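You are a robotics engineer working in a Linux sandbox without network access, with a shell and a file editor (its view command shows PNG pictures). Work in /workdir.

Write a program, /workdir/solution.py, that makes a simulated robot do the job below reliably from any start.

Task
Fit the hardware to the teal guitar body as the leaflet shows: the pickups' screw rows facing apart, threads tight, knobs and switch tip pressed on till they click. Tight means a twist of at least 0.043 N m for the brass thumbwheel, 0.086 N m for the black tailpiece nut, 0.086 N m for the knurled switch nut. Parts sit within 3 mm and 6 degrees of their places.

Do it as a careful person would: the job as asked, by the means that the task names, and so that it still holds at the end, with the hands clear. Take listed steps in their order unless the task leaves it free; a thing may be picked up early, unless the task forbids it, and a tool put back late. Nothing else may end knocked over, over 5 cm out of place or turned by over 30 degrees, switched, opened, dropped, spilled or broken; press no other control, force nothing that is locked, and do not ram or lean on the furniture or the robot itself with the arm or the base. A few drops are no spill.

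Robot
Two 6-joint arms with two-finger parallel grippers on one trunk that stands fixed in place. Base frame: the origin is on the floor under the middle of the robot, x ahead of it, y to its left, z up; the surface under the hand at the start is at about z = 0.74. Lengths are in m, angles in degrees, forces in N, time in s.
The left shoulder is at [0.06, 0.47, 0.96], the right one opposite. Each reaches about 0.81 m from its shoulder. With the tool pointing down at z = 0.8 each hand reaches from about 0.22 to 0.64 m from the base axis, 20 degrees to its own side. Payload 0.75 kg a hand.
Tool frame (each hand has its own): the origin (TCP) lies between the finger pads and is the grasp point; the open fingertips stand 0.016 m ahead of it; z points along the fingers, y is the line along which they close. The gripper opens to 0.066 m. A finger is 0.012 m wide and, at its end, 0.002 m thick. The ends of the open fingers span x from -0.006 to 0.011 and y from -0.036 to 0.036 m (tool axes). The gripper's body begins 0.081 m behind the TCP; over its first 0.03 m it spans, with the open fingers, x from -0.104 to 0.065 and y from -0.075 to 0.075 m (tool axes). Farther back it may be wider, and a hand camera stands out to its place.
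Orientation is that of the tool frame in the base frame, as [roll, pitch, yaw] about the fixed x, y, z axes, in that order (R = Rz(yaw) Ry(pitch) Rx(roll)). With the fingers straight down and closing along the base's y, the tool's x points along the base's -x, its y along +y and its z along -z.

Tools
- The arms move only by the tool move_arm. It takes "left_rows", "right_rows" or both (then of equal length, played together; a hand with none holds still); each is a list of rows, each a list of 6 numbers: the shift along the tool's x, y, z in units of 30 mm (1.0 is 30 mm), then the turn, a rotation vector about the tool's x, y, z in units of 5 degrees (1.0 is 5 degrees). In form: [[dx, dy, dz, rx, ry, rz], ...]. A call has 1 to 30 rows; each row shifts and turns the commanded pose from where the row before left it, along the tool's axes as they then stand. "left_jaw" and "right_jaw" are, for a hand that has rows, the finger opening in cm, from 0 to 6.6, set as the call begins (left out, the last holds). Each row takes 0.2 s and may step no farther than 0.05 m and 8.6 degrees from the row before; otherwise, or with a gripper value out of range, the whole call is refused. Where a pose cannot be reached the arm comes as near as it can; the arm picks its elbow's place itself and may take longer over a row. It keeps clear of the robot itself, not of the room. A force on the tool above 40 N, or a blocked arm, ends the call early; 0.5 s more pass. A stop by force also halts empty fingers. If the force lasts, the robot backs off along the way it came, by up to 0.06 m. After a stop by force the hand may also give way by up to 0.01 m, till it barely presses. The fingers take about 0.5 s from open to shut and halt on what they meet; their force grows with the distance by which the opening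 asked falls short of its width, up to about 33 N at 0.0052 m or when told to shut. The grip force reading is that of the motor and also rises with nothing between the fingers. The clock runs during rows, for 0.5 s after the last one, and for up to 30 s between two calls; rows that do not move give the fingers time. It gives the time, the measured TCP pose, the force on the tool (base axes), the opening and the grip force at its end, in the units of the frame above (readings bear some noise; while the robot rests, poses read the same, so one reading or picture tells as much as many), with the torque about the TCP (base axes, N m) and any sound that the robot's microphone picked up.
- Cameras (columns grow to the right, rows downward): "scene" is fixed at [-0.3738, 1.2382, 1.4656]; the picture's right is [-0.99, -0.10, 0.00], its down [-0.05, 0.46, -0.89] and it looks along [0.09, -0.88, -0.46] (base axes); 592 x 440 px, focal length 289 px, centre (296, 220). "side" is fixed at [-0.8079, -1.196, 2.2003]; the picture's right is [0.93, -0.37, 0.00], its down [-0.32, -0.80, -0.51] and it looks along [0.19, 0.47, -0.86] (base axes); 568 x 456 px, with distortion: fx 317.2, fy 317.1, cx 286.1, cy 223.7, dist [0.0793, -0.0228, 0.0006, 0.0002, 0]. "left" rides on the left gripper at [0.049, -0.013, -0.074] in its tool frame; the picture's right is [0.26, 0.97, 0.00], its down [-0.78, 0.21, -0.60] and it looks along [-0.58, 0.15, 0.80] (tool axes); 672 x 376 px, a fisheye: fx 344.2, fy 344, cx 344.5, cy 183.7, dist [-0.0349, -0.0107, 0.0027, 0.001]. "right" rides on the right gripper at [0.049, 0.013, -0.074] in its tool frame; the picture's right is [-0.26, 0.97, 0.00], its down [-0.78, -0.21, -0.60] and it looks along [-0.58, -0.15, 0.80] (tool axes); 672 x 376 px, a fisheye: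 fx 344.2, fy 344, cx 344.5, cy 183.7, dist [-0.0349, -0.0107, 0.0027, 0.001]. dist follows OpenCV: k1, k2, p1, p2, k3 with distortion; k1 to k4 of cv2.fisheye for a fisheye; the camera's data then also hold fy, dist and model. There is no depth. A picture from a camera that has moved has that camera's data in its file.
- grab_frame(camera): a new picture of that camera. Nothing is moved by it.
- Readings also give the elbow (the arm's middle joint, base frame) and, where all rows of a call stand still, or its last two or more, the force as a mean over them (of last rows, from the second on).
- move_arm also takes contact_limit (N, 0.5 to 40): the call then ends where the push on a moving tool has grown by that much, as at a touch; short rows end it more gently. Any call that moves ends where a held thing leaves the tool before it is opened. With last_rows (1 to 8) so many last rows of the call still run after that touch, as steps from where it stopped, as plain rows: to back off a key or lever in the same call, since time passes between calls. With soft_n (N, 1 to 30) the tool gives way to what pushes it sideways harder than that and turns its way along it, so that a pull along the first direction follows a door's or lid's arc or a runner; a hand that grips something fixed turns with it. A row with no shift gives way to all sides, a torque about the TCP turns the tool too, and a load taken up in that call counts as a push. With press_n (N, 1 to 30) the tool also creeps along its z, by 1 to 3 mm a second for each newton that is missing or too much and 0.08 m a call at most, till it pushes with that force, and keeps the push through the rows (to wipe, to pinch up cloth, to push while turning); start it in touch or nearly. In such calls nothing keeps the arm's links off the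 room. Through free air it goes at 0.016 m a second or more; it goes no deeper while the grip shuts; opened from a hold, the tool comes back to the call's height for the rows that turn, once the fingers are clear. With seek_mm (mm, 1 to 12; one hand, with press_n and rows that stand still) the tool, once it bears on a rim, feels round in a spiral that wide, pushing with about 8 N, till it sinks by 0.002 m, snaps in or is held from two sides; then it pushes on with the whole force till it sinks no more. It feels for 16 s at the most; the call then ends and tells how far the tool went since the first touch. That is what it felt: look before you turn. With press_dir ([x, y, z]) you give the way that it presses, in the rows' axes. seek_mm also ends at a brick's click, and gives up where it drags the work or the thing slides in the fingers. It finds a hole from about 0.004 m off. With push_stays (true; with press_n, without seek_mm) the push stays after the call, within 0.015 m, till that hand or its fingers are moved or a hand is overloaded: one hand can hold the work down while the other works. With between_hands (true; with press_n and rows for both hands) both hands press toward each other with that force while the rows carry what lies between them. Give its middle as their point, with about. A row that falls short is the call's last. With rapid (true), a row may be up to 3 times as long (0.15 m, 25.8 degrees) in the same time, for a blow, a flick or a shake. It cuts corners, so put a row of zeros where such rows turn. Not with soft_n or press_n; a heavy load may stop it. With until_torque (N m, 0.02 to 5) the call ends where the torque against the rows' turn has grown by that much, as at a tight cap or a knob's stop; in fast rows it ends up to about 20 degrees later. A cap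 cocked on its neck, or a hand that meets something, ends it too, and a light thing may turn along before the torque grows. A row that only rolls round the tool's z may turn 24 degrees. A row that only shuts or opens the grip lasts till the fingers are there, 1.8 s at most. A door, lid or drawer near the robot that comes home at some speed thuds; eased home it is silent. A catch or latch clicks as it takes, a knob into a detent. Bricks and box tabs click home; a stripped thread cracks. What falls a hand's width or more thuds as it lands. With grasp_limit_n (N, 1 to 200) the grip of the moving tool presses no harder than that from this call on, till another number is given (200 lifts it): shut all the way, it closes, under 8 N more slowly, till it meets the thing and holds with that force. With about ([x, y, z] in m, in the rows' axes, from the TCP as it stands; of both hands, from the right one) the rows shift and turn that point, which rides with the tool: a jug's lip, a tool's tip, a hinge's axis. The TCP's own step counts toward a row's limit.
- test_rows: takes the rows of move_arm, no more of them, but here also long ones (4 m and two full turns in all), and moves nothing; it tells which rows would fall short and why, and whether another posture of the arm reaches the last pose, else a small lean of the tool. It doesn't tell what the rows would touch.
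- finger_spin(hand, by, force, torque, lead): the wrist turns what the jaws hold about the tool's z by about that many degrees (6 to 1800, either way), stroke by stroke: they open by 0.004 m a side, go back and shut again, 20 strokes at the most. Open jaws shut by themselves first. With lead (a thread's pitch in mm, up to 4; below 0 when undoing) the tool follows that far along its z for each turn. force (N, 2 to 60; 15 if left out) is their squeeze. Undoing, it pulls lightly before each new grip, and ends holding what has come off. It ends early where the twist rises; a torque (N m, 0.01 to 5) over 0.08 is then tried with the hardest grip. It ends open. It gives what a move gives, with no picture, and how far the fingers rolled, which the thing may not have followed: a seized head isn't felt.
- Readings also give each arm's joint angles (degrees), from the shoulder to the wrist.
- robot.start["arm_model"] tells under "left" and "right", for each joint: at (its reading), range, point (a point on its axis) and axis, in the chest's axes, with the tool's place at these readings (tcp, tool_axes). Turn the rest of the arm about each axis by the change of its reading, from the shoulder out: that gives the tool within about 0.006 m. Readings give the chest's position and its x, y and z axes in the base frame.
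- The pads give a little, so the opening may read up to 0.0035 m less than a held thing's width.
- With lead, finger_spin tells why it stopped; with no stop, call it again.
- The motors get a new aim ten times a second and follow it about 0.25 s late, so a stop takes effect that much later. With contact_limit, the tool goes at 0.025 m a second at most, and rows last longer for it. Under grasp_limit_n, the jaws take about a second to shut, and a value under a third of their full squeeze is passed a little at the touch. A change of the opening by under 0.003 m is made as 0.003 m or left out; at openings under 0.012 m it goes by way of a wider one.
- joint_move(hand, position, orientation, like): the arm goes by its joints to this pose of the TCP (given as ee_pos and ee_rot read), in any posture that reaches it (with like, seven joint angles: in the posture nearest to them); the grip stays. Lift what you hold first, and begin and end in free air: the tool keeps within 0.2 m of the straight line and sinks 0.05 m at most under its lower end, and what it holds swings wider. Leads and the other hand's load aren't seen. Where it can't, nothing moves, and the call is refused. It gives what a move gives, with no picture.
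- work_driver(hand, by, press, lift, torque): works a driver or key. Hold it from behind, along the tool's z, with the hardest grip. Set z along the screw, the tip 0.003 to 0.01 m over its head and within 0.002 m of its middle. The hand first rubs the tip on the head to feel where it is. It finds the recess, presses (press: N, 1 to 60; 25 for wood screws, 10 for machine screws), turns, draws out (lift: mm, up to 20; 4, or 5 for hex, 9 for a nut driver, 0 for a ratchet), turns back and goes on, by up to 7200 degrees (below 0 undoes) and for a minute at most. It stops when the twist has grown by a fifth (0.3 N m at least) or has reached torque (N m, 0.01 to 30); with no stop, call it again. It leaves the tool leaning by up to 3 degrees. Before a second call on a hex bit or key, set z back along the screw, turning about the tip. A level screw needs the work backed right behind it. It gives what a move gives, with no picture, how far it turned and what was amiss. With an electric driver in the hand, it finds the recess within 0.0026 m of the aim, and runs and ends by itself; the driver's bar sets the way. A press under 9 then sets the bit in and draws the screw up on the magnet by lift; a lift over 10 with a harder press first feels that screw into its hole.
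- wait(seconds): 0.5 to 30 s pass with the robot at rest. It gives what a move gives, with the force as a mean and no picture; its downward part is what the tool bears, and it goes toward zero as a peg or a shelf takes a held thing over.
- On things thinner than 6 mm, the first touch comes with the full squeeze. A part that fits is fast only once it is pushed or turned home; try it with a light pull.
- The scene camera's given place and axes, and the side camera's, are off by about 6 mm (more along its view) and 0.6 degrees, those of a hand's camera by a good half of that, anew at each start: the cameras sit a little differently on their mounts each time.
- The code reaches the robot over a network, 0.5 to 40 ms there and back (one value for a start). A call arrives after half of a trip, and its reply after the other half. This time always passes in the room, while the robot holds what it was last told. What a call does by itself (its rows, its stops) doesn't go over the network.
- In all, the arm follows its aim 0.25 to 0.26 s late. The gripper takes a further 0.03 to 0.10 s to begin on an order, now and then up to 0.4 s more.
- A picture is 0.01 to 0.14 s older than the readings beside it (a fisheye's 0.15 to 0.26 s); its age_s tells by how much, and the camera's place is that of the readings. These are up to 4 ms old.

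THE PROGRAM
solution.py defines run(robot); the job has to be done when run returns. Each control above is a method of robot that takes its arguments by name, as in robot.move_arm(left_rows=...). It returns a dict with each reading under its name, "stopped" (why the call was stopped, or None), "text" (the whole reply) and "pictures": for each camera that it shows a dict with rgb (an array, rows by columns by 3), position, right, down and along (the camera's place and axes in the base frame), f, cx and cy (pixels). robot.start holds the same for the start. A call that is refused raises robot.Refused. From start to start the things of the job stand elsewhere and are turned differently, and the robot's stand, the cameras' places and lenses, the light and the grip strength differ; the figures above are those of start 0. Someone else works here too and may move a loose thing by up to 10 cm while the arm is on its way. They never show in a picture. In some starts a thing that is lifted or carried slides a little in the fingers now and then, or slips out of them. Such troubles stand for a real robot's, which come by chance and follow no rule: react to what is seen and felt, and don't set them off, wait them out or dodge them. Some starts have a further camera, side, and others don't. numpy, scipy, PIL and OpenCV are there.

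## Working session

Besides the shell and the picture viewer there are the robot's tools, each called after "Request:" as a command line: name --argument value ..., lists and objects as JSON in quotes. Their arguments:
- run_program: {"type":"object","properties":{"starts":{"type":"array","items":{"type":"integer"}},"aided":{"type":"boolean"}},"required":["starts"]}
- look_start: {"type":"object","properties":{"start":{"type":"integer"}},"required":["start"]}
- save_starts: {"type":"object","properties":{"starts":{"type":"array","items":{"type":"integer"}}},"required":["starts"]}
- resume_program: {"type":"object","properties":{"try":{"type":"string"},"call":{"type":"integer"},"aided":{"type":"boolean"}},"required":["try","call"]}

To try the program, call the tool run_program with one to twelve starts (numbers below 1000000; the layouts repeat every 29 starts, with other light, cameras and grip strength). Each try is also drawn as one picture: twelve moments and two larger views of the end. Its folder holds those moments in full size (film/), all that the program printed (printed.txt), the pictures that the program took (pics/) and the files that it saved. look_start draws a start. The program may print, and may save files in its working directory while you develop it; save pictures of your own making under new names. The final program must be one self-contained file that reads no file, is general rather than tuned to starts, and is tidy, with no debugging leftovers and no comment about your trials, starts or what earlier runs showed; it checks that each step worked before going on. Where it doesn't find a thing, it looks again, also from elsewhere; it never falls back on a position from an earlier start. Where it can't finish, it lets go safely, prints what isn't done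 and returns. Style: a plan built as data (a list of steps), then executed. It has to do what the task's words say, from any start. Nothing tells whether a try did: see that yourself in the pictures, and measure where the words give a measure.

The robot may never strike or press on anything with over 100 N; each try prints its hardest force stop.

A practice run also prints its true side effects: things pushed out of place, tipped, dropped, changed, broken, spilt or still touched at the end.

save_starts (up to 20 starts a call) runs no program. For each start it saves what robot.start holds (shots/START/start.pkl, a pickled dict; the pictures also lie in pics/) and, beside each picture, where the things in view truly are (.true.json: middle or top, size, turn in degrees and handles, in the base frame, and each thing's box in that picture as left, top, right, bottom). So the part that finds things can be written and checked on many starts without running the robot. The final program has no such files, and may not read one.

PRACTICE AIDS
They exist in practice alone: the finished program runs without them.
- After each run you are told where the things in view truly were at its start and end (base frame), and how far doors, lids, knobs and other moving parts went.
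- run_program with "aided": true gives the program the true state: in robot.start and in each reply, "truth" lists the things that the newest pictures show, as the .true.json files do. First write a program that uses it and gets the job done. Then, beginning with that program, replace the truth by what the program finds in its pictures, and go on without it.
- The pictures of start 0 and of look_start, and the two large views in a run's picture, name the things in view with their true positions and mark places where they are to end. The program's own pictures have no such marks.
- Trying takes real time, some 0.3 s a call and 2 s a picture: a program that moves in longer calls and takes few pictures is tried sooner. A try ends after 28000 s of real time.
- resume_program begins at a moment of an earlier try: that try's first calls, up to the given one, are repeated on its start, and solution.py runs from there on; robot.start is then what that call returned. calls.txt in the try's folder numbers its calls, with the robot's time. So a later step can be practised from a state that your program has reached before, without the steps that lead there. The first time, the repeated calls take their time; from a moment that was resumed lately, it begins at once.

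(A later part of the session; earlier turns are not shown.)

```bash
cd /workdir && cat dev/src/j_fit.py
```

```text
# ---------------------------------------------------------------- fitting

def seated(found, place, allowance=0.0):
    """Whether a part seen at one pose sits at another, or by no more than an allowance above it."""
    x, y, z, _, _, angle = offset(place, found)
    return np.hypot(x, y) < 2.2 and z < 2.5 + allowance and tilt(found) < 4 and abs(angle) < 4


class Fitter(Handler):
    """Carries out the steps of the plan."""

    def insert(self, arm, thing, place, step):
        """Lowers a held part into its place as far as it slides; where it lands on a rim, feels about and then looks again."""
        deep = max(step.entry - 4, step.floor)
        for attempt in range(3):
            seen = self.hover(arm, thing, place, step.entry + 14, step.host)
            if not seen or arm.solve(self.holding_at(thing, place, step.entry))[1] > REACH + 6:
                raise Trouble(f"the {thing.kind.name} lies badly in the fingers")
            arm.move(self.holding_at(thing, place, step.entry + 6), step=6)
            arm.settle(self.holding_at(thing, place, step.entry + 2), across=0.4, height=1.0, tries=6)
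            log('    over', offset(self.body @ place, arm.tool @ thing.held), state(arm))  # dev
            arm.settle(self.holding_at(thing, place, deep), across=1.5, height=1.0)
            log('    in', offset(self.body @ place, arm.tool @ thing.held), state(arm))  # dev
            self.check_grip(arm, thing)
            if self.height(arm, thing, place) > (step.entry + deep) / 2:
                self.look(arm)  # dev
                if not arm.send([arm.aim] * 2, press_n=4, seek_mm=2 + attempt, press_dir=(-arm.tool[2, :3]).tolist()):
                    arm.anchor()
                log('    seek', offset(self.body @ place, arm.tool @ thing.held), state(arm))  # dev
                arm.bear(0, 2)
                self.check_grip(arm, thing)
            if self.height(arm, thing, place) < step.entry - 1:
                arm.settle(self.holding_at(thing, place, step.floor - 0.5), across=2.5, height=1.0, tries=3)
                log('    down', offset(self.body @ place, arm.tool @ thing.held), state(arm))  # dev
                arm.anchor()
                self.check_grip(arm, thing)
            if self.entered(arm, thing, place, step):
                return
        raise Trouble(f"the {thing.kind.name} would not go into its place")

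    def entered(self, arm, thing, place, step):
        """Whether a held part has gone in. A nut goes in too little to tell, so it is turned onto its thread and given a light pull."""
        if apart(arm.tool @ thing.held, self.body @ place) > 3.5:
            return False
        if step.torque and step.entry - step.floor < 4:
            axis = shift(*(arm.tool @ thing.held)[:3, 3])
            tools = [raised(axis @ turn(z=-angle), -1.5) @ inverse(axis) @ arm.tool for angle in (7, 14, 21)]
            arm.follow([arm.solve(tool)[0] for tool in tools], free=False)
            level = arm.tool[2, 3]
            log('    turned', offset(self.body @ place, arm.tool @ thing.held), state(arm))  # dev
            arm.bear(-4, 4)
            log('    pulled', offset(self.body @ place, arm.tool @ thing.held), state(arm))  # dev
            self.check_grip(arm, thing)
            if arm.tool[2, 3] > level + 6:
                return False
            arm.bear(0, 2)
            thing.turned = 21.0
            return True
        return self.height(arm, thing, place) < step.floor + min(4, (step.entry - step.floor) * 0.6)

    def over(self, arm, thing):
        """The most upright pose in which the tool reaches around a round part."""
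        heading = bearing(thing.pose[:3, 3] - arm.shoulder) - bearing(thing.pose[:2, 0])
        leaning = np.array([thing.pose @ pinch(thing.kind, heading, lean, axial=True) for lean in range(0, 41, 2)])
        return leaning[np.isfinite(arm.effort(leaning)).argmax()]

    def stance(self, arm, thing, rise):
        """Where the hand stands to turn a part, and between which angles its last joint can then roll."""
        kind, relief, tool = thing.kind, self.relief(thing), raised(self.over(arm, thing), rise)
        angles = np.arange(-156, 157, 3) * -arm.side
        tools = np.array([tool @ turn(z=arm.side * (angle - arm.solve(tool)[0][5])) for angle in angles])
        margin = min(rise, 2.5)
        room = np.minimum(*(relief.clearance(tools @ shift(x=-3), kind.width + spare, thing.pose[2, 3] + 1 + margin) for spare in (0, 8)))
        runs = ndimage.label(ndimage.binary_erosion(room > margin, iterations=2, border_value=1) & (abs(tools[:, 2, 1]) < 0.14))[0]
        if not runs.any():
            raise Hopeless(f"there is no room to turn the {kind.name}")
        run = np.flatnonzero(runs == np.bincount(runs)[1:].argmax() + 1)
        centre = shift(*-3 * tools[run, :3, 0].mean(0)) @ tools[run[len(run) // 2]]
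        return centre, angles[run[-1]], angles[run[0]]

    def strokes(self, arm, thing, step, rise):
        """Turns a part stroke by stroke, gripping it by rise over its deepest grip; yields how far each got and whether it met the twist."""
        kind, leeway = thing.kind, min(6 - rise, 2.4)
        centre, start, end = self.stance(arm, thing, rise)
        sweep = abs(end - start)
        log('    strokes', start, end, 'lean %.0f' % (180 - tilt(centre)), 'rise', rise, 'leeway %.1f' % leeway)  # dev
        above = centre @ shift(z=kind.grip + rise - kind.height - step.floor * max(1 - thing.turned / step.thread, 0) - 4)
        arm.move(above, jaw=kind.width + 9)
        arm.settle(above, across=1.2, height=3, tries=2)
        arm.settle(centre, across=1.0, height=leeway - 0.4)
        arm.roll(start, 0, until_torque=0.3)
        for _ in range(90):
            arm.settle(centre, across=2, height=leeway, tries=5)
            if np.linalg.norm(arm.miss(centre)) > 4.5:
                raise Trouble(f"the fingers did not get around the {kind.name}")
            before, slow = arm.joints[5], thing.turned + sweep > 0.8 * step.thread
            stopped = arm.roll(end, 4, min(sweep / 8, 8) if slow else 20, jaw=0, until_torque=1.25 * step.torque, free=False)
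            stroke, tight = abs(arm.joints[5] - before), bool(stopped) and "torque" in stopped
            thing.turned += stroke * self.gripping(arm, kind)
            log('    stroke', round(thing.turned), 'T' * tight, -arm.miss(centre), arm.torques()[5].round(2), state(arm))  # dev
            yield stroke / min(sweep, 55), tight
            arm.roll(start, 2, jaw=kind.width + 8, until_torque=0.3)
        raise Trouble(f"the {kind.name} does not turn")

    def screw(self, arm, thing, step):
        """Runs a part down its thread with a high grip, then tightens it with a deep one till the twist has risen in three strokes running."""
        kind, firm = thing.kind, 0
        if thing.turned < 0.7 * step.thread:
            for _, tight in self.strokes(arm, thing, step, step.high_grip):
                if tight or thing.turned > 0.8 * step.thread or not self.gripping(arm, kind):
                    break
            arm.set_jaw(kind.width + 8, 3)
            self.back_off(arm, thing, step.floor * max(1 - thing.turned / step.thread, 0))
        for share, tight in self.strokes(arm, thing, step, 0):
            firm = (firm + 1 if share < 0.72 else 1) if tight else 0
            if not self.gripping(arm, kind) or thing.turned > 1.7 * step.thread and not firm:
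                thing.turned, thing.spins = 0.0, self.gripping(arm, kind)
                raise Trouble(f"the {kind.name} is not on its thread")
            if firm == 3:
                break
        arm.set_jaw(kind.width + 8, 3)
        self.back_off(arm, thing)

    def thumb(self, arm, thing, step):
        """Presses on the top of a part with shut fingers, harder and harder, until it clicks or the fingers slip off."""
        heard, axes = arm.clicks, self.over(arm, thing)[:3, :3]
        lowest = 3.5 - 3.5 * np.clip(axes[2, 0] / 0.15, -1, 1)
        tool = pose(apply(thing.pose, [0, 0, thing.kind.height]), axes) @ shift(-lowest, 0, -FINGERTIP)
        arm.travel(raised(tool, 16), jaw=0, rest=2)
        arm.settle(raised(tool, step.floor + 3), across=0.8, height=1.0)
        arm.settle(tool, across=2, height=1.0, tries=2)
        for force in (9, 12, 14, 16, 18, 20):
            if arm.clicks > heard or arm.push > 31 or arm.miss(tool)[2] > 4 or arm.bear(force, 3):
                break
            log('    press', force, -arm.miss(tool), state(arm))  # dev
        arm.bear(0)
        thing.clicked = arm.clicks > heard
        arm.move(raised(arm.tool, 10), step=5)
        if not thing.clicked:
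            raise Trouble(f"the {thing.kind.name} did not click")

    def examine(self, arm, thing, step):
        """Looks at a part's place from one side and then from another; yields the views so far."""
        point, views = thing.pose[:3, 3], []
        tools = [tool for tool in (vantage(arm, point, 135, heading) for heading in (0, 70, -70)) if tool is not None]
        close = np.linalg.norm(arm.tool[:3, 3] - point) < 60
        first = arm.within_reach(arm.tool @ shift(x=15, z=-45)) if close else tools[0]
        for tool in (first, min(tools, key=lambda tool: tool[:3, 0] @ first[:3, 0])):
            arm.travel(tool, jaw=OPEN, rest=1)
            picture, body = self.look(arm), self.body
            self.locate_body(picture, thing.pose[:3, 3], step.host)
            for earlier, _, _ in views:
                earlier.camera = self.body @ inverse(body) @ earlier.camera
            views.append((*self.view_of(picture, thing), thing.kind.edges))
            yield views

    def review(self, arm, thing, step):
        """Checks that a part lies in its place; where the pictures are not clear, a felt twist or a click is proof enough."""
        kind = thing.kind
        for views in self.examine(arm, thing, step):
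            found = fit(views, thing.pose, (1, 1, 3, 2, 2, 1.5) if kind.period else (1, 1, 3, 1, 1, 0.1), (12, 8, 5, 3, 2))
            note('released', views[-1][0], kind, thing.pose, found)  # dev
            if found.quality > 0.45 and seated(found.pose, thing.pose):
                x, y, _, _, _, angle = offset(thing.pose, found.pose)
                if kind in (RING, PANEL):
                    thing.pose = thing.pose @ shift(x, y) @ turn(z=angle)
                return
        if thing.turned < 0.9 * step.thread and (found.quality > 0.6 or not (step.torque or thing.clicked)):
            thing.turned = 0.0
            raise Trouble(f"the {kind.name} does not sit in its place")

    def relocate(self, thing, step):
        """Looks where a part is after a mishap: in or on its place, or anywhere else."""
        kind, seat = thing.kind, self.seat_of(step)
        if apart(thing.pose, self.body @ seat) < 20 and not kind.righted:
            last = inverse(self.body) @ thing.pose
            place = nearest_alike(kind, seat, last)
            thing.pose, thing.aboard = self.body @ place, True
            arm = self.nearer_arm(thing.pose[:3, 3])
            self.take_turn(arm)
            if thing.turned:
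                next(self.examine(arm, thing, step))
                thing.started = True
                return thing
            *_, views = self.examine(arm, thing, step)
            guesses = [raised(place, height) for height in (0, step.floor, step.entry)] + [last]
            guesses += [raised(place, step.entry / 2) @ turn(x=angle) for angle in (-12, 12) if kind.period]
            fits = [fit(views, self.body @ guess, (3, 3, 4, 6, 6, 4 if kind.period else 0.1), (16, 12, 8, 5, 3, 2)) for guess in guesses]
            found = max(fits, key=lambda each: each.matched)
            note('relocated', views[-1][0], kind, thing.pose, found)  # dev
            if found.quality > 0.5:
                if step.torque:
                    thing.started = apart(found.pose, thing.pose) < 5.5 and not thing.spins
                else:
                    thing.started = seated(found.pose, thing.pose, step.floor if step.push and not thing.clicked else 0)
                if not thing.started:
                    thing.pose, thing.clicked, thing.spins = found.pose, False, False
                return thing
        self.things.remove(thing)
        likely = [thing.pose] if thing.source is None else [thing.pose, self.body @ thing.source]
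        return self.find(step.kind, likely)

    def seat_of(self, step):
        if step.host is None:
            return step.seat
        return inverse(self.body) @ next(thing for thing in self.things if thing.kind is step.host and thing.fitted).pose @ step.seat

    def fit_part(self, thing, step):
        if step.draw:
            self.draw_near(step.seat)
        if not thing.started:
            arm, place = self.bring(thing, self.seat_of(step), step)
            self.insert(arm, thing, place, step)
            self.let_go(arm, thing, place)
            self.back_off(arm, thing, step.floor)
        if step.torque:
            self.screw(self.busy, thing, step)
        if step.push and not thing.clicked:
            self.thumb(self.busy, thing, step)
        if step.torque or not thing.started:
            self.review(self.busy, thing, step)
        thing.fitted = True

    def carry_out(self, step):
        """Fits the next part, starting over where something goes wrong."""
        thing = self.loose(step.kind)
        for attempt in range(10):
            try:
                if thing not in self.things:
                    thing = self.find(step.kind)
                elif attempt:
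                    thing = self.relocate(thing, step)
                return self.fit_part(thing, step)
            except (Trouble, ValueError, LookupError, cv2.error) as trouble:
                print(f"{step.title}: {trouble}")
                log('' if isinstance(trouble, Trouble) else 'BUG ' + __import__('traceback').format_exc())  # dev
                log('TROUBLE', trouble, state(self.busy))  # dev
                self.free_hand(thing)
        raise Hopeless(f"the {step.kind.name} could not be fitted")
```

```bash
cd /workdir && cat dev/src/a_geom.py dev/src/b_arm.py
```

```text
"""Fits the hardware to the teal guitar body in the order of the leaflet.

Lengths are in millimetres, angles in degrees, poses are 4x4 matrices.
"""
import contextlib
import functools
import itertools
from dataclasses import dataclass

import cv2
import numpy as np
from scipy import ndimage
from scipy.optimize import least_squares
from scipy.spatial.transform import Rotation

TABLE = 740.0
UP = np.array([0.0, 0.0, 1.0])


class Trouble(Exception):
    """A step did not work out; it may on another try."""


class Hopeless(Exception):
    """The job cannot be finished."""


# ---------------------------------------------------------------- poses

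def pose(point=(0, 0, 0), axes=np.eye(3)):
    result = np.eye(4)
    result[:3, :3], result[:3, 3] = axes, point
    return result


def shift(x=0.0, y=0.0, z=0.0):
    return pose((x, y, z))


def turn(x=0.0, y=0.0, z=0.0):
    return pose(axes=cv2.Rodrigues(np.radians(np.array([x, y, z], float)))[0])


def nudge(six):
    return shift(*six[:3]) @ turn(*six[3:])


def inverse(a):
    return pose(-a[:3, :3].T @ a[:3, 3], a[:3, :3].T)


def offset(a, b):
    """Shift and rotation vector that lead from a to b, in the axes of a."""
    step = inverse(a) @ b
    return np.r_[step[:3, 3], Rotation.from_matrix(step[:3, :3]).as_rotvec(degrees=True)]


def apply(a, points):
    return np.asarray(points, float) @ a[:3, :3].T + a[:3, 3]


def unit(v):
    return v / (np.linalg.norm(v, axis=-1, keepdims=True) + 1e-12)


def bearing(v):
    return np.degrees(np.arctan2(v[1], v[0]))


def wrap(angle, period=360.0):
    return (angle + period / 2) % period - period / 2


def apart(a, b):
    """Horizontal distance between two poses."""
    return np.hypot(*(a[:2, 3] - b[:2, 3]))


def tilt(a):
    return np.degrees(np.arccos(np.clip(a[2, 2], -1, 1)))


def raised(a, height):
    return shift(z=height) @ a


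def tool_pose(point, heading, lean=0.0, toward=None):
    """Fingers down, camera looking along heading, the tips swung by lean toward a bearing."""
    toward = heading if toward is None else toward
    return shift(*point) @ turn(z=toward) @ turn(y=-lean) @ turn(z=heading - toward) @ turn(y=180)


# ---------------------------------------------------------------- arms

JOINT_RANGE = np.array([[-100, 100], [-95, 68], [15, 172], [-100, 100], [18, 120], [-165, 165]])
UPPER_ARM, FOREARM, HAND = np.array([59.55, 0.0, 300.0]), 300.0, 199.8
GIVE = np.array([0.32, 0.53, 0.32, 0.6, 0.82, 0.74])    # degrees per N m
REACH = 596.0
FINGERTIP = 16.0
OPEN = 66.0
CRUISE = 836.0


class Arm:
    """One arm: its kinematics, its calibration and its soft, sticky joints."""

    def __init__(self, robot, name):
        self.robot, self.name = robot, name
        self.side = -1 if name == "left" else 1
        self.shoulder = np.array([60.0, -470.0 * self.side, 960.0])
        self.zero = np.zeros(6)
        self.base = np.zeros(3)
        self.tint = np.ones(3)
        along = unit(np.array([-0.578, -0.154 * self.side, 0.801]))
        right = unit(np.array([-0.2588 * self.side, 0.9659, 0.0]))
        down = unit(np.cross(along, right))
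        self.mount = pose((49, 13 * self.side, -74), np.c_[np.cross(down, along), down, along])
        self.clicks = 0
        self.read(robot.start)
        self.sense = np.zeros(6)
        self.aim = self.felt_aim()

    def links(self, q):
        upper = shift(*self.shoulder) @ turn(z=self.side * q[0]) @ turn(y=q[1])
        fore = upper @ shift(*UPPER_ARM) @ turn(y=q[2])
        wrist = fore @ shift(z=FOREARM) @ turn(z=self.side * q[3])
        return upper, fore, wrist, wrist @ turn(y=q[4]) @ turn(z=self.side * q[5]) @ shift(z=HAND)

    def forward(self, q):
        return self.links(q)[3]

    def backward(self, tool):
        """Joint angles for a pose or an array of poses, and the distance from shoulder to wrist that it needs."""
        wrist = tool[..., :3, 3] - HAND * tool[..., :3, 2] - self.shoulder
        span, upper = np.linalg.norm(wrist, axis=-1), np.linalg.norm(UPPER_ARM)
        bend = np.arccos(np.clip((span ** 2 - upper ** 2 - FOREARM ** 2) / (2 * upper * FOREARM), -1, 0.9995))
        swing = np.arctan2(wrist[..., 1], wrist[..., 0])
        rise = np.arccos(wrist[..., 2] / span) - np.arctan2(FOREARM * np.sin(bend), upper + FOREARM * np.cos(bend))
        kink = np.arctan2(UPPER_ARM[0], UPPER_ARM[2])
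        across = np.stack([-np.sin(swing), np.cos(swing), 0 * swing], -1)
        ahead = np.stack([np.cos(swing) * np.sin(rise + bend), np.sin(swing) * np.sin(rise + bend), np.cos(rise + bend)], -1)
        rest = np.stack([np.cross(across, ahead), across, ahead], -2) @ tool[..., :3, :3]
        angles = [self.side * swing, rise - kink, bend + kink, self.side * np.arctan2(rest[..., 1, 2], rest[..., 0, 2]),
                  np.arccos(np.clip(rest[..., 2, 2], -1, 1)), self.side * np.arctan2(rest[..., 2, 1], -rest[..., 2, 0])]
        return np.degrees(np.stack(angles, -1)), span

    def solve(self, tool):
        """Motor angles that truly put the tool at a pose."""
        q, span = self.backward(shift(*-self.base) @ tool)
        return q - self.zero, span

    def effort(self, tools, headroom=25):
        """How awkward each of an array of poses is; infinite where the arm cannot work."""
        q, span = self.solve(tools)
        span = np.maximum(span, self.solve(raised(tools, headroom))[1])
        lean = np.degrees(np.arccos(np.clip(-tools[..., 2, 2], -1, 1)))
        cost = (lean / 20) ** 2 + (np.maximum(span - 565, 0) / 20) ** 2 + 0.6 * (q[..., 5] / 160) ** 2
        able = (span < REACH) & (lean < 52) & (q > JOINT_RANGE[:, 0]).all(-1) & (q < JOINT_RANGE[:, 1]).all(-1)
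        return np.where(able, cost, np.inf)

    def correct(self, joints, reading):
        return shift(*self.base) @ self.forward(joints + self.zero) @ inverse(self.forward(joints)) @ reading

    def read(self, reply):
        self.reply = reply
        axes = Rotation.from_euler("xyz", reply[self.name + "_ee_rot"], degrees=True).as_matrix()
        self.reading = pose(np.array(reply[self.name + "_ee_pos"]) * 1000, axes)
        self.joints = np.delete(np.array(reply[self.name + "_joint angles"], float), 2)
        finer = self.backward(self.reading)[0]
        if abs(finer - self.joints).max() < 0.25:
            self.joints = (finer + self.joints) / 2
        self.gap = reply[self.name + "_finger_gap"] * 1000
        self.clicks += any(sound in reply.get("text", "") for sound in ("snap", "click"))
        return reply

    @property
    def tool(self):
        return self.correct(self.joints, self.reading)

    @property
    def push(self):
        return self.reply[self.name + "_contact_force"][2]

    def slopes(self, q):
        """Shift and turn of the tool, in the base's axes, for a degree of each joint."""
        upper, fore, wrist, tool = self.links(q)
        axes = np.array([self.side * UP, upper[:3, 1], fore[:3, 1], self.side * wrist[:3, 2], wrist[:3, 1], self.side * tool[:3, 2]])
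        pivots = np.array([link[:3, 3] for link in (upper, upper, fore, wrist, wrist, wrist)])
        return np.c_[np.radians(np.cross(axes, tool[:3, 3] - pivots)), axes].T

    def weight(self, q):
        """The torque that the arm's weight puts on each joint."""
        upper, fore, wrist, tool = self.links(q)
        masses = [(0.8, apply(upper, UPPER_ARM * 0.65)), (0.75, apply(fore, [0, 0, 165])), (1.1, apply(tool, [0, 0, -110]))]
        load = np.zeros(6)
        for joint, link, axis in ((1, upper, upper[:3, 1]), (2, fore, fore[:3, 1]), (3, wrist, self.side * wrist[:3, 2]),
                                  (4, wrist, wrist[:3, 1])):
            lever = sum(mass * (centre - link[:3, 3]) for mass, centre in masses[min(joint - 1, 2):])
            load[joint] = 0.00981 * (axis[1] * lever[0] - axis[0] * lever[1])
        return load

    def slack(self, q):
        """How far each joint sags under the arm's weight, and how far it sticks."""
        load = self.weight(q)
        return load * [0, 0.16, 0.085, 0.4, 0.2, 0], [0.19, 0.36, 0.47, 0.17, 0.22, 0.2] + abs(load) * [0, 0.088, 0, 0, 0, 0]

    def torques(self):
        """What each motor gives beyond holding the arm up."""
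        force = np.array(self.reply.get(self.name + "_mean force", self.reply[self.name + "_contact_force"]))
        moment = self.reply[self.name + "_moment"] - np.cross(HAND / 1000 * self.reading[:3, 2], force)
        torques = -np.r_[np.degrees(force) / 1000, moment] @ self.slopes(self.joints)
        return torques + self.weight(self.joints) * [0, 0.076, 0.041, 0, 0, 0]

    def felt_aim(self):
        return self.joints - self.slack(self.joints)[0] + self.torques() * GIVE

    def play(self, rows, **options):
        try:
            return self.read(self.robot.move_arm(**{self.name + "_rows": rows}, **options))["stopped"]
        except self.robot.Refused as refusal:
            return f"refused: {refusal}"

    def rows(self, first, last):
        """The rows that lead from one set of joint aims to another."""
        step, swing = offset(self.forward(first), self.forward(last)), abs(last - first)
        if swing[5] < 23 and not swing[:5].any() or max(np.linalg.norm(step[:3]) / 48, np.linalg.norm(step[3:]) / 8.5, swing.max() / 12) < 1:
            return [(step / [30, 30, 30, 5, 5, 5]).round(7).tolist()]
        return self.rows(first, (first + last) / 2) + self.rows((first + last) / 2, last)

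    def send(self, aims, jaw=None, free=True, **options):
        """Plays a list of joint aims; returns the reason if the robot stopped early."""
        rows, start = [], self.joints
        for aim in aims:
            rows += self.rows(self.aim, aim)
            self.sense = np.where(abs(aim - self.aim) > 0.01, np.sign(aim - self.aim), self.sense)
            self.aim = aim
        if jaw is not None:
            options[self.name + "_jaw"] = float(np.clip(jaw, 0, OPEN)) / 10
        for first in range(0, len(rows), 30):
            stopped = self.play(rows[first:first + 30], **options)
            if stopped:
                self.anchor()
                return stopped
        sag, stick = self.slack(self.joints)
        lead, moved = self.aim + sag - self.joints, self.joints - start
        if free:
            slid = (moved * self.sense > 0.25) & (lead * self.sense > 0)
            lead = np.clip(np.where(slid, (lead + self.sense * stick) / 2, lead), -stick, stick)
        self.aim = self.joints - sag + lead + [0.12, 0.15, 0.5, 0.3, 0.35, 0.1] * (self.torques() * GIVE - lead)
        return None

    def anchor(self):
        """Rests a moment and finds the motors' aims anew from their torques."""
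        self.play([[0] * 6] * 3)
        self.aim = self.felt_aim()

    def bear(self, force, rows=6):
        """Pushes straight down with a force, without letting the hand tip; 0 lets up again."""
        sag, stick = self.slack(self.joints)
        torques = -force * np.degrees(self.slopes(self.joints)[2]) / 1000
        goal = self.joints - sag + torques * GIVE + np.clip(torques, -1, 1) * stick
        return self.send(list(np.linspace(self.aim, goal, rows + 1)[1:]), free=False)

    def follow(self, path, jaw=None, rest=0, **options):
        """Leads the joints along a list of motor angles, making up for sag and stiction."""
        last, aims = self.joints, [self.aim]
        for q in path:
            sag, stick = self.slack(q)
            held = np.clip(aims[-1], q - sag - stick, q - sag + stick)
            aim = np.where(abs(q - last) > 0.03, q - sag + np.sign(q - last) * stick, held)
            aim[2] = max(aim[2], 13.0)
            aims.append(aim)
            last = q
        return self.send(aims[1:] + aims[-1:] * rest, jaw, **options)

    def shifted(self, way):
        return self.backward(shift(*way) @ self.forward(self.aim))[0]

    def steer(self, way, rows=2, **options):
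        """A fine move. The command is only shifted, never turned, since the robot takes turns in coarse steps."""
        slopes, (sag, stick) = self.slopes(self.joints), self.slack(self.joints)
        lead, shares = self.aim + sag - self.joints, np.linalg.pinv(slopes, 1e-4)[:, :3]

        def misfit(command):
            beyond = np.outer([1, -1], lead + shares @ command) - stick
            outcome = slopes @ ([0.06, -0.06] @ np.logaddexp(0, beyond / 0.06))
            return np.r_[(outcome - np.r_[way, 0, 0, 0]) * [1, 1, 0.45, 0.4, 0.4, 0.4], 0.02 * (command - way)]

        outward = np.r_[unit((self.reading[:3, 3] - self.shoulder)[:2]), 0]
        starts = [way + across * outward + down * UP for across in (-2, 2) for down in (0, 8 * np.sign(way[2]))]
        command = min((least_squares(misfit, start, max_nfev=12) for start in starts), key=lambda result: result.cost).x
        return self.send([self.shifted(command * (row + 1) / rows) for row in range(rows)], **options)

    def line(self, start, goal, step):
        """Motor angles along a straight line of the tool's point."""
        first, last = self.solve(start)[0], self.solve(goal)[0]
        way = goal[:3, 3] - start[:3, 3]
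        count = int(max(np.linalg.norm(way) / step, abs(last - first)[3:].sum() / 7.5)) + 1
        return [self.solve(pose(start[:3, 3] + way * share, self.forward(first + (last - first) * share + self.zero)[:3, :3]))[0]
                for share in np.linspace(0, 1, count + 1)[1:]]

    def move(self, *goals, step=20.0, **options):
        poses = [self.tool, *goals]
        return self.follow([q for a, b in zip(poses, poses[1:]) for q in self.line(a, b, step)], **options)

    def miss(self, goal):
        return goal[:3, 3] - self.tool[:3, 3]

    def settle(self, goal, across=0.4, height=1.5, tries=4):
        """Steers until the tool's point is at a pose within the given margins, unless something is in the way below."""
        lost = 0.0
        for _ in range(tries):
            way = self.miss(goal)
            if np.hypot(*way[:2]) < across and abs(way[2]) < height or lost > 11:
                break
            if self.steer(way, rows=max(2, int(np.linalg.norm(way) / 3))):
                break
            log('      steer', -self.miss(goal).round(2))  # dev
            lost = lost - self.miss(goal)[2] if self.miss(goal)[2] < 0.6 * min(way[2], -2) else 0.0

    def within_reach(self, tool):
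        """The same point, with the tool leaning more if the wrist could not get there."""
        toward = bearing(tool[:3, 3] - self.shoulder)
        swing = turn(z=toward) @ turn(y=-1) @ turn(z=-toward)
        for _ in range(50):
            if self.solve(tool)[1] < REACH:
                break
            tool = pose(tool[:3, 3], (swing @ tool)[:3, :3])
        return tool

    def travel(self, goal, hang=FINGERTIP, **options):
        """Up, across and down to a pose; hang is how far the fingers or their load reach below the tool's point."""
        here, level = self.tool, CRUISE + hang
        via = [self.within_reach(raised(a, level - a[2, 3])) for a in (here, goal) if a[2, 3] < level - 3]
        path = [q for a, b in zip([here] + via, via + [goal]) for q in self.line(a, b, 14 if apart(a, b) < 5 else 32)]
        stopped = self.follow(path, **options)
        if stopped:
            raise Trouble(f"the {self.name} arm was stopped on its way: {stopped}")

    def park(self):
        spot = tool_pose((300, -430 * self.side, 930), 0)
        if apart(self.tool, spot) > 15:
            self.travel(spot)

    def set_jaw(self, gap, rows=2, **options):
        self.send([self.aim] * rows, gap, **options)

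    def roll(self, angle, wait, pace=22, **options):
        """Turns the last joint alone by pace a row, after some rows at rest that give the fingers time."""
        angles = np.linspace(self.aim[5], angle, int(abs(angle - self.aim[5]) / pace) + 2)[1:]
        return self.send([self.aim] * wait + [np.r_[self.aim[:5], each] for each in angles], **options)
```

```bash
cd /workdir && cat dev/src/h_shop.py dev/src/k_plan.py
```

```text
# ---------------------------------------------------------------- the workshop

SIGHT = unit(np.array([-0.36, 0.0, 0.93]))    # in the tool's axes: the camera's clearest line of sight


def vantage(arm, point, distance, heading=0.0, lean=-8, roll=0.0):
    """A pose from which the arm's camera sees a point, leaning and standing back as far as its reach demands."""
    toward = bearing(np.array(point) - arm.shoulder)
    for extra, back in itertools.product(range(0, 41, 2), (0, 15, 30)):
        tool = shift(*point) @ turn(z=toward) @ turn(x=roll) @ turn(z=-toward) @ tool_pose((0, 0, 0), toward + heading, lean + extra, toward)
        sight = turn(y=-back * extra / 60)[:3, :3] @ SIGHT
        tool = tool @ shift(*-(arm.mount[:3, 3] + distance * sight))
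        tool = raised(tool, max(CRUISE + FINGERTIP - tool[2, 3], 0))
        if np.isfinite(arm.effort(tool)):
            return tool
    return None


class Workshop:
    """What is known about the bench, and the ways to look at it."""

    def __init__(self, robot, parts):
        self.robot, self.parts = robot, parts
        self.arms = [Arm(robot, name) for name in ("left", "right")]
        self.busy = self.arms[0]
        self.body = None
        self.things = []
        self.spots = []     # where on the table parts lay at first
        self.misses = []    # things that turned out not to be where they seemed
        self.drawn = 0.0    # how far the body's neck end has been drawn toward the robot

    def look(self, arm):
        picture = Picture(arm, self.robot.grab_frame(camera=arm.name)["pictures"][arm.name])
        keep(picture)  # dev
        return picture

    def take_turn(self, arm):
        """Gets the other arm out of the way."""
        self.arms[1 - self.arms.index(arm)].park()
        self.busy = arm

    def calibrate(self):
        """Looks at the guitar body from many postures, which tells where it lies and how each arm is out of true."""
        body, sightings = shift(450, 20, TOP) @ turn(z=-90), []
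        for arm in self.arms:
            self.take_turn(arm)
            arm.travel(vantage(arm, (400, -330 * arm.side, TABLE), 230), jaw=OPEN, rest=1)
            first = self.look(arm)
            red, green, blue = first.rgb.transpose(2, 0, 1) + 1
            wood = (red > 70) & (abs(blue / red - 0.57) < 0.1) & (abs(green / red - 0.78) < 0.07)
            arm.tint = WOOD / np.median(first.rgb[wood], axis=0)
            near, far = ((-70, -35), (40, 0)) if arm.side < 0 else ((55, -25), (-50, 0))
            views = [(near, 230, 0, 0, 0), (near, 160, 70, 0, 0), (near, 160, -70, 0, 0), (near, 160, 140 * arm.side, 0, 0),
                     (near, 170, 0, 0, 25), (near, 170, 0, 0, -25), (far, 160, 20, 25, 0), ((-60 * -arm.side - 20, -90), 160, -20 * arm.side, -12, 0)]
            pictures, known = [], len(sightings)
            for spot, *view in views:
                tool = vantage(arm, apply(body, [*spot, 0]), *view)
                if tool is None:
                    continue
                arm.move(tool, step=35, rest=1)
                picture = self.look(arm)
                pictures.append(picture)
                if len(pictures) == 1:
                    measure_mount(arm, [first, picture])
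                    picture.place()
                guess = body
                if not sightings:
                    guess = match_body(picture, body, 150, range(-24, 25, 3), (-12, 0, 12))
                elif len(sightings) < known + 3:
                    guess = match_body(picture, body, 36, range(-6, 7, 3), (-10, 0, 10))
                sighting = sight_body(picture, guess)
                if sighting:
                    sightings.append(sighting)
                    body, errors = calibrate(sightings, body)
                log(arm.name, sighting is not None, offset(tool, arm.tool), arm.reply['t'])  # dev
            if len(sightings) < known + 4:
                raise Hopeless(f"the {arm.name} camera did not find the guitar body")
        log(body[:2, 3], bearing(body[:2, 0]), errors, *[np.r_[a.zero, a.base] for a in self.arms], [a.tint for a in self.arms])  # dev
        self.body = body

    def survey(self, arm, spots, distance=230, aside=0):
        """Pictures of some spots on the table."""
        self.take_turn(arm)
        pictures = []
        for x, y in spots:
            tool = vantage(arm, (x, y, TABLE), distance, aside - 0.7 * bearing(np.array([x, y]) - arm.shoulder[:2]))
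            if tool is not None:
                arm.travel(tool, jaw=OPEN, rest=1)
                pictures.append(self.look(arm))
        return pictures

    def survey_bench(self, aside=0):
        x, y = self.body[:2, 3]
        left = [(x - 190, y + 70), (310, y + 210), (300, y + 340), (450, y + 320), (590, y + 320), (710, y + 310), (650, y + 190)]
        right = [(x - 190, y - 90), (300, y - 280), (310, y - 460), (460, y - 460), (610, y - 460), (710, y - 420),
                 (710, y - 300), (650, y - 190), (580, y - 310), (450, y - 310)]
        return self.survey(self.arms[1], right, aside=aside) + self.survey(self.arms[0], left, aside=aside)

    def relief(self, without=None):
        return Relief(self.body, [thing for thing in self.things if thing is not without and thing.held is None])

    def search(self, pictures, kind, level):
        """Parts of a kind, other than the known ones, that the pictures show on the table or on the body: (merit, thing)."""
        relief = self.relief()
        screens = self.screens(level) + [apply(self.body, solid) for solid in FIXTURES]
        centre, half = self.body[:2, 3], (180, 220)
        if level == TABLE:
            centre, half = (530, self.body[1, 3] - 60), (350, 520)
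            screens.append(apply(self.body, prism(BODY_OUTLINE, -40, 0)))
        views = [(picture, picture.screened(screens)) for picture in pictures]

        def free(spots):
            return (abs(relief.heights[relief.cells(spots)] - level) < 1) & (abs(spots[..., 1] - self.body[1, 3] + 70) < 505)

        found = []
        for score, place in likely_places(views, kind, np.r_[centre, level + (RAILS if kind is GUARD and level == TABLE else 0)], half, free):
            fitted = fit_lying(best_view(views, kind, place), kind, place)
            if free(fitted.pose[:2, 3]):
                thing = Thing(kind, raised(fitted.pose, max(place[2, 3] - fitted.pose[2, 3], 0)), level == TOP)
                misses = sum(miss.kind is kind and apart(miss.pose, thing.pose) < 15 for miss in self.misses)
                found.append((score * fitted.quality * kind.credit ** 0.5 * 0.7 ** misses, thing))
        return found

    def spot(self, pictures, attitudes, levels=(TABLE,), likely=()):
        """The parts in some attitudes that are not yet known, preferably near some likely points: (merit, thing), best first."""
        found = [(merit * (0.7 if likely and min(apart(thing.pose, place) for place in likely) > 130 else 1), thing)
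                 for kind in attitudes for level in levels for merit, thing in self.search(pictures, kind, level)]
        log('  spot', attitudes[0].name, *['%.2f%s' % (m, 'L' * attitudes.index(t.kind) + 'B' * t.aboard) for m, t in sorted(found, key=lambda entry: -entry[0])[:6]])  # dev
        return sorted(found, key=lambda entry: -entry[0])

    def take_stock(self, aside=0):
        """Surveys the bench and lists anew the parts that lie on it, the largest first; returns the pictures."""
        pictures = self.survey_bench(aside)
        self.things = [thing for thing in self.things if thing.aboard or thing.kind in (LEAFLET, RAIL)]
        if not self.things:
            views = [(picture, picture.screened([apply(self.body, prism(BODY_OUTLINE, -40, 0))])) for picture in pictures]
            places = likely_places(views, LEAFLET, np.array([700, self.body[1, 3], TABLE]), (90, 220), angles=np.arange(-10, 10.1, 1))
            self.things.append(Thing(LEAFLET, places[0][1] if places else self.body @ shift(0, 185, TABLE - TOP) @ turn(z=90)))
        for kind in sorted(dict.fromkeys(self.parts), key=lambda kind: (kind is KNOB, -kind.radius)):
            missing = self.parts.count(kind) - sum(thing.kind.name == kind.name for thing in self.things)
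            if missing:
                found = self.spot(pictures, ATTITUDES[TIP] if kind is TIP else [kind])
                self.things += [thing for merit, thing in found[:missing] if merit > 0.3]
        self.spots = self.spots or [thing.pose[:3, 3] * [1, 1, 0] + TABLE * UP for thing in self.things[1:] if thing.kind.height > 4]
        return pictures

    def loose(self, kind):
        """The nearest known part of a kind that is not yet fitted, if there is one."""
        things = [thing for thing in self.things if thing.kind.name == kind.name and not thing.fitted]
        return min(things, key=lambda thing: thing.pose[0, 3], default=None)

    def vacant(self, thing):
        """The spots on the table that are now free for a small part."""
        others = np.vstack([solid for other in self.things if other is not thing for solid in other.solids])
        return [spot for spot in self.spots if thing.kind.radius < 20 and np.hypot(*(others - spot)[:, :2].T).min() > 40]

    def nearer_arm(self, point):
        return min(self.arms, key=lambda arm: np.linalg.norm(point - arm.shoulder))

    def look_at(self, point, aside, distance=230):
        """A picture from above of a point and what is around it."""
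        pictures = self.survey(self.nearer_arm(point), [point[:2]], distance + np.clip(point[2] - TABLE, 0, 47), aside)
        for picture in pictures:
            self.locate_body(picture, point)
        return pictures

    def identify(self, thing, kinds):
        """Looks at a part that may have fallen over from several sides; tells whether it is there in one of some attitudes."""
        point = np.r_[np.vstack(thing.solids).mean(0)[:2], TOP if thing.aboard else TABLE]
        pictures = [picture for aside in (0, 90, -90, 150) for picture in self.look_at(point, aside, 150)]
        if len(pictures) > 1:
            screens = self.screens(point[2] + 4, thing)
            merit, kind, place = fit_attitude([(picture, picture.screened(screens)) for picture in pictures], kinds, point)
            log('  identify', kind.name, kinds.index(kind), '%.2f' % merit, place[:3, 3], bearing(place[:2, 0]), [p.n for p in pictures])  # dev
            if merit < 0.3:
                self.misses.append(thing)
                return False
            thing.kind, thing.pose, thing.sure = kind, place, kind.righted is not None
        return True

    def find(self, kind, likely=()):
        """Looks for one more part of a kind: around some likely places, over the body, and then all over the bench from several sides."""
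        def discover(pictures, least):
            kinds = ATTITUDES.get(kind, [kind])
            for merit, thing in self.spot(pictures, kinds, (TABLE, TOP), likely)[:2]:
                if merit > least and (len(kinds) == 1 or self.identify(thing, kinds)):
                    self.things.append(thing)
                    return thing
            return None

        corners = [self.body @ shift(x, y) for x in (-110, 90) for y in (-60, 60)]
        pictures = []
        for aside, place in [*itertools.product((0, 70, -70), likely), *itertools.product((0,), corners)]:
            pictures += self.look_at(place[:3, 3], aside)
            if thing := pictures and discover(pictures, 0.38):
                return thing
        for aside in (0, 50, -50):
            bench = self.take_stock(aside)
            if thing := self.loose(kind) or discover(pictures + bench, 0.22):
                return thing
        raise Hopeless(f"a {kind.name} is nowhere to be seen")

    def screens(self, level, without=None):
        """The solids of the known things that reach above a level."""
        return [solid for thing in self.things if thing is not without for solid in thing.solids if solid[:, 2].max() > level]

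    def view_of(self, picture, thing):
        lowest = min(apply(thing.pose, shape[:, :3])[:, 2].max() for _, shape in thing.kind.features)
        return picture, picture.screened(self.screens(lowest + 0.5, thing))

    def landmarks(self, picture, kinds):
        """Views of the fitted parts of some kinds, as features of the body."""
        def edges_of(thing):
            seat = inverse(self.body) @ thing.pose
            return lambda body, _: thing.kind.edges(body @ seat, picture)
        return [(*self.view_of(picture, thing), edges_of(thing)) for thing in self.things if thing.fitted and thing.kind in kinds]

    def locate_body(self, picture, focus, host=None):
        """Brings the body's pose up to date, most exactly at a point on it; a fitted host has the last word."""
        views = [(picture, picture.screened(self.screens(TOP), 4), body_edges), *self.landmarks(picture, (RING, TAILPIECE, CAP_NUT, PANEL))]
        found = fit(views, self.body, (2, 2, 0.8, 0.15, 0.15, 0.6), (10, 6, 4, 3, 2))
        for guess in (lambda: self.body, lambda: match_body(picture, self.body, 105, range(-18, 19, 3))):
            if found.quality < 0.6 and found.seen > 25:
                wider = fit(views, guess(), (8, 8, 0.8, 0.15, 0.15, 3), (30, 22, 14, 10, 6, 4, 3, 2))
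                found = wider if wider.matched > found.matched + 15 and wider.quality > 0.55 else found
        log('    body', offset(self.body, found.pose), found.matched, found.seen)  # dev
        if host:
            refined = fit(self.landmarks(picture, (host,)), found.pose if found.sound else self.body, (1.5, 1.5, 0.8, 0.15, 0.15, 0.4), (8, 5, 3, 2))
            found = refined if refined.sound else found
            log('    host', offset(self.body, refined.pose), refined.matched, refined.seen)  # dev
        if not found.sound:
            return False
        point, level = apply(inverse(self.body), focus), turn(z=bearing(found.pose[:2, 0]))
        x, y, z = apply(found.pose, point) - apply(level, point)
        picture.arm.base[2] += TOP - z
        picture.place()
        self.move_body(shift(x, y, TOP) @ level)
        return True

    def move_body(self, body):
        for thing in self.things:
            if thing.aboard and thing.held is None:
                thing.pose = body @ inverse(self.body) @ thing.pose
        self.body = body


# ---------------------------------------------------------------- the plan

@dataclass
class Step:
    title: str
    kind: Kind
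    seat: np.ndarray        # where the part ends, in the frame of the body or of its host
    entry: float            # height over the seat at which it starts to enter
    floor: float = 0.0      # height over the seat at which the fingers let go of it or start to press
    torque: float = 0.0     # the twist that counts as tight, N m
    thread: float = 2160.0  # about how far it turns until then
    high_grip: float = 2.5  # how much higher it is gripped while it runs down its thread
    push: bool = False      # to be pressed on until it clicks
    host: Kind = None
    draw: bool = False      # the body is first swung nearer, if the seat is far

    @property
    def care(self):
        return 6 if self.torque else 2.5 if self.push else 1.5


PLAN = [
    Step("bridge pickup", PICKUP, CAVITIES[0] @ turn(z=180) @ shift(z=-12), 12),
    Step("neck pickup", PICKUP, CAVITIES[1] @ shift(z=-12), 12),
    *(Step(f"pickup ring {n}", RING, at, 12) for n, at in enumerate(CAVITIES, 1)),
    *(Step(f"thumbwheel {n}", WHEEL, at @ shift(z=1.8), 19.5, 5.2, torque=0.043) for n, at in enumerate(POSTS, 1)),
    Step("bridge", BRIDGE, shift(-58, 0, 9.8), 12.5),
    Step("tailpiece", TAILPIECE, shift(-108, 0, 1.5), 17),
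    *(Step(f"tailpiece nut {n}", CAP_NUT, at @ shift(z=9), 9, 6, torque=0.086, high_grip=4.5) for n, at in enumerate(STUDS, 1)),
    Step("output jack", JACK, JACK_HOLE @ shift(z=-14), 14, 4),
    Step("control panel", PANEL, SLOT @ turn(z=90) @ shift(z=-15.5), 15.5, 3),
    *(Step(f"knob {n}", KNOB, shift(*at, 21), 10, 3, push=True, host=PANEL) for n, at in enumerate(SHAFTS, 1)),
    Step("pickguard", GUARD, shift(93.6, -80.3, 6.7) @ turn(z=-90), 8.5),
    Step("switch plate", PLATE, SWITCH, 10.5, 3, draw=True),
    Step("switch nut", SWITCH_NUT, SWITCH @ shift(z=2), 8.7, 6, torque=0.086),
    Step("switch tip", TIP, shift(z=13), 7, 1.6, push=True, host=SWITCH_NUT),
]


def run(robot):
    fitter, remaining = Fitter(robot, [step.kind for step in PLAN]), list(PLAN)
    try:
        fitter.calibrate()
        fitter.take_stock()
        while remaining:
            fitter.carry_out(remaining[0])
            remaining.pop(0)
    except (Trouble, Hopeless) as reason:
        print(f"Stopped: {reason}.")
    with contextlib.suppress(Trouble):
        fitter.free_hand()
        fitter.busy.park()
    print("Not done: " + ", ".join(step.title for step in remaining) if remaining else "All the hardware is fitted.")
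```

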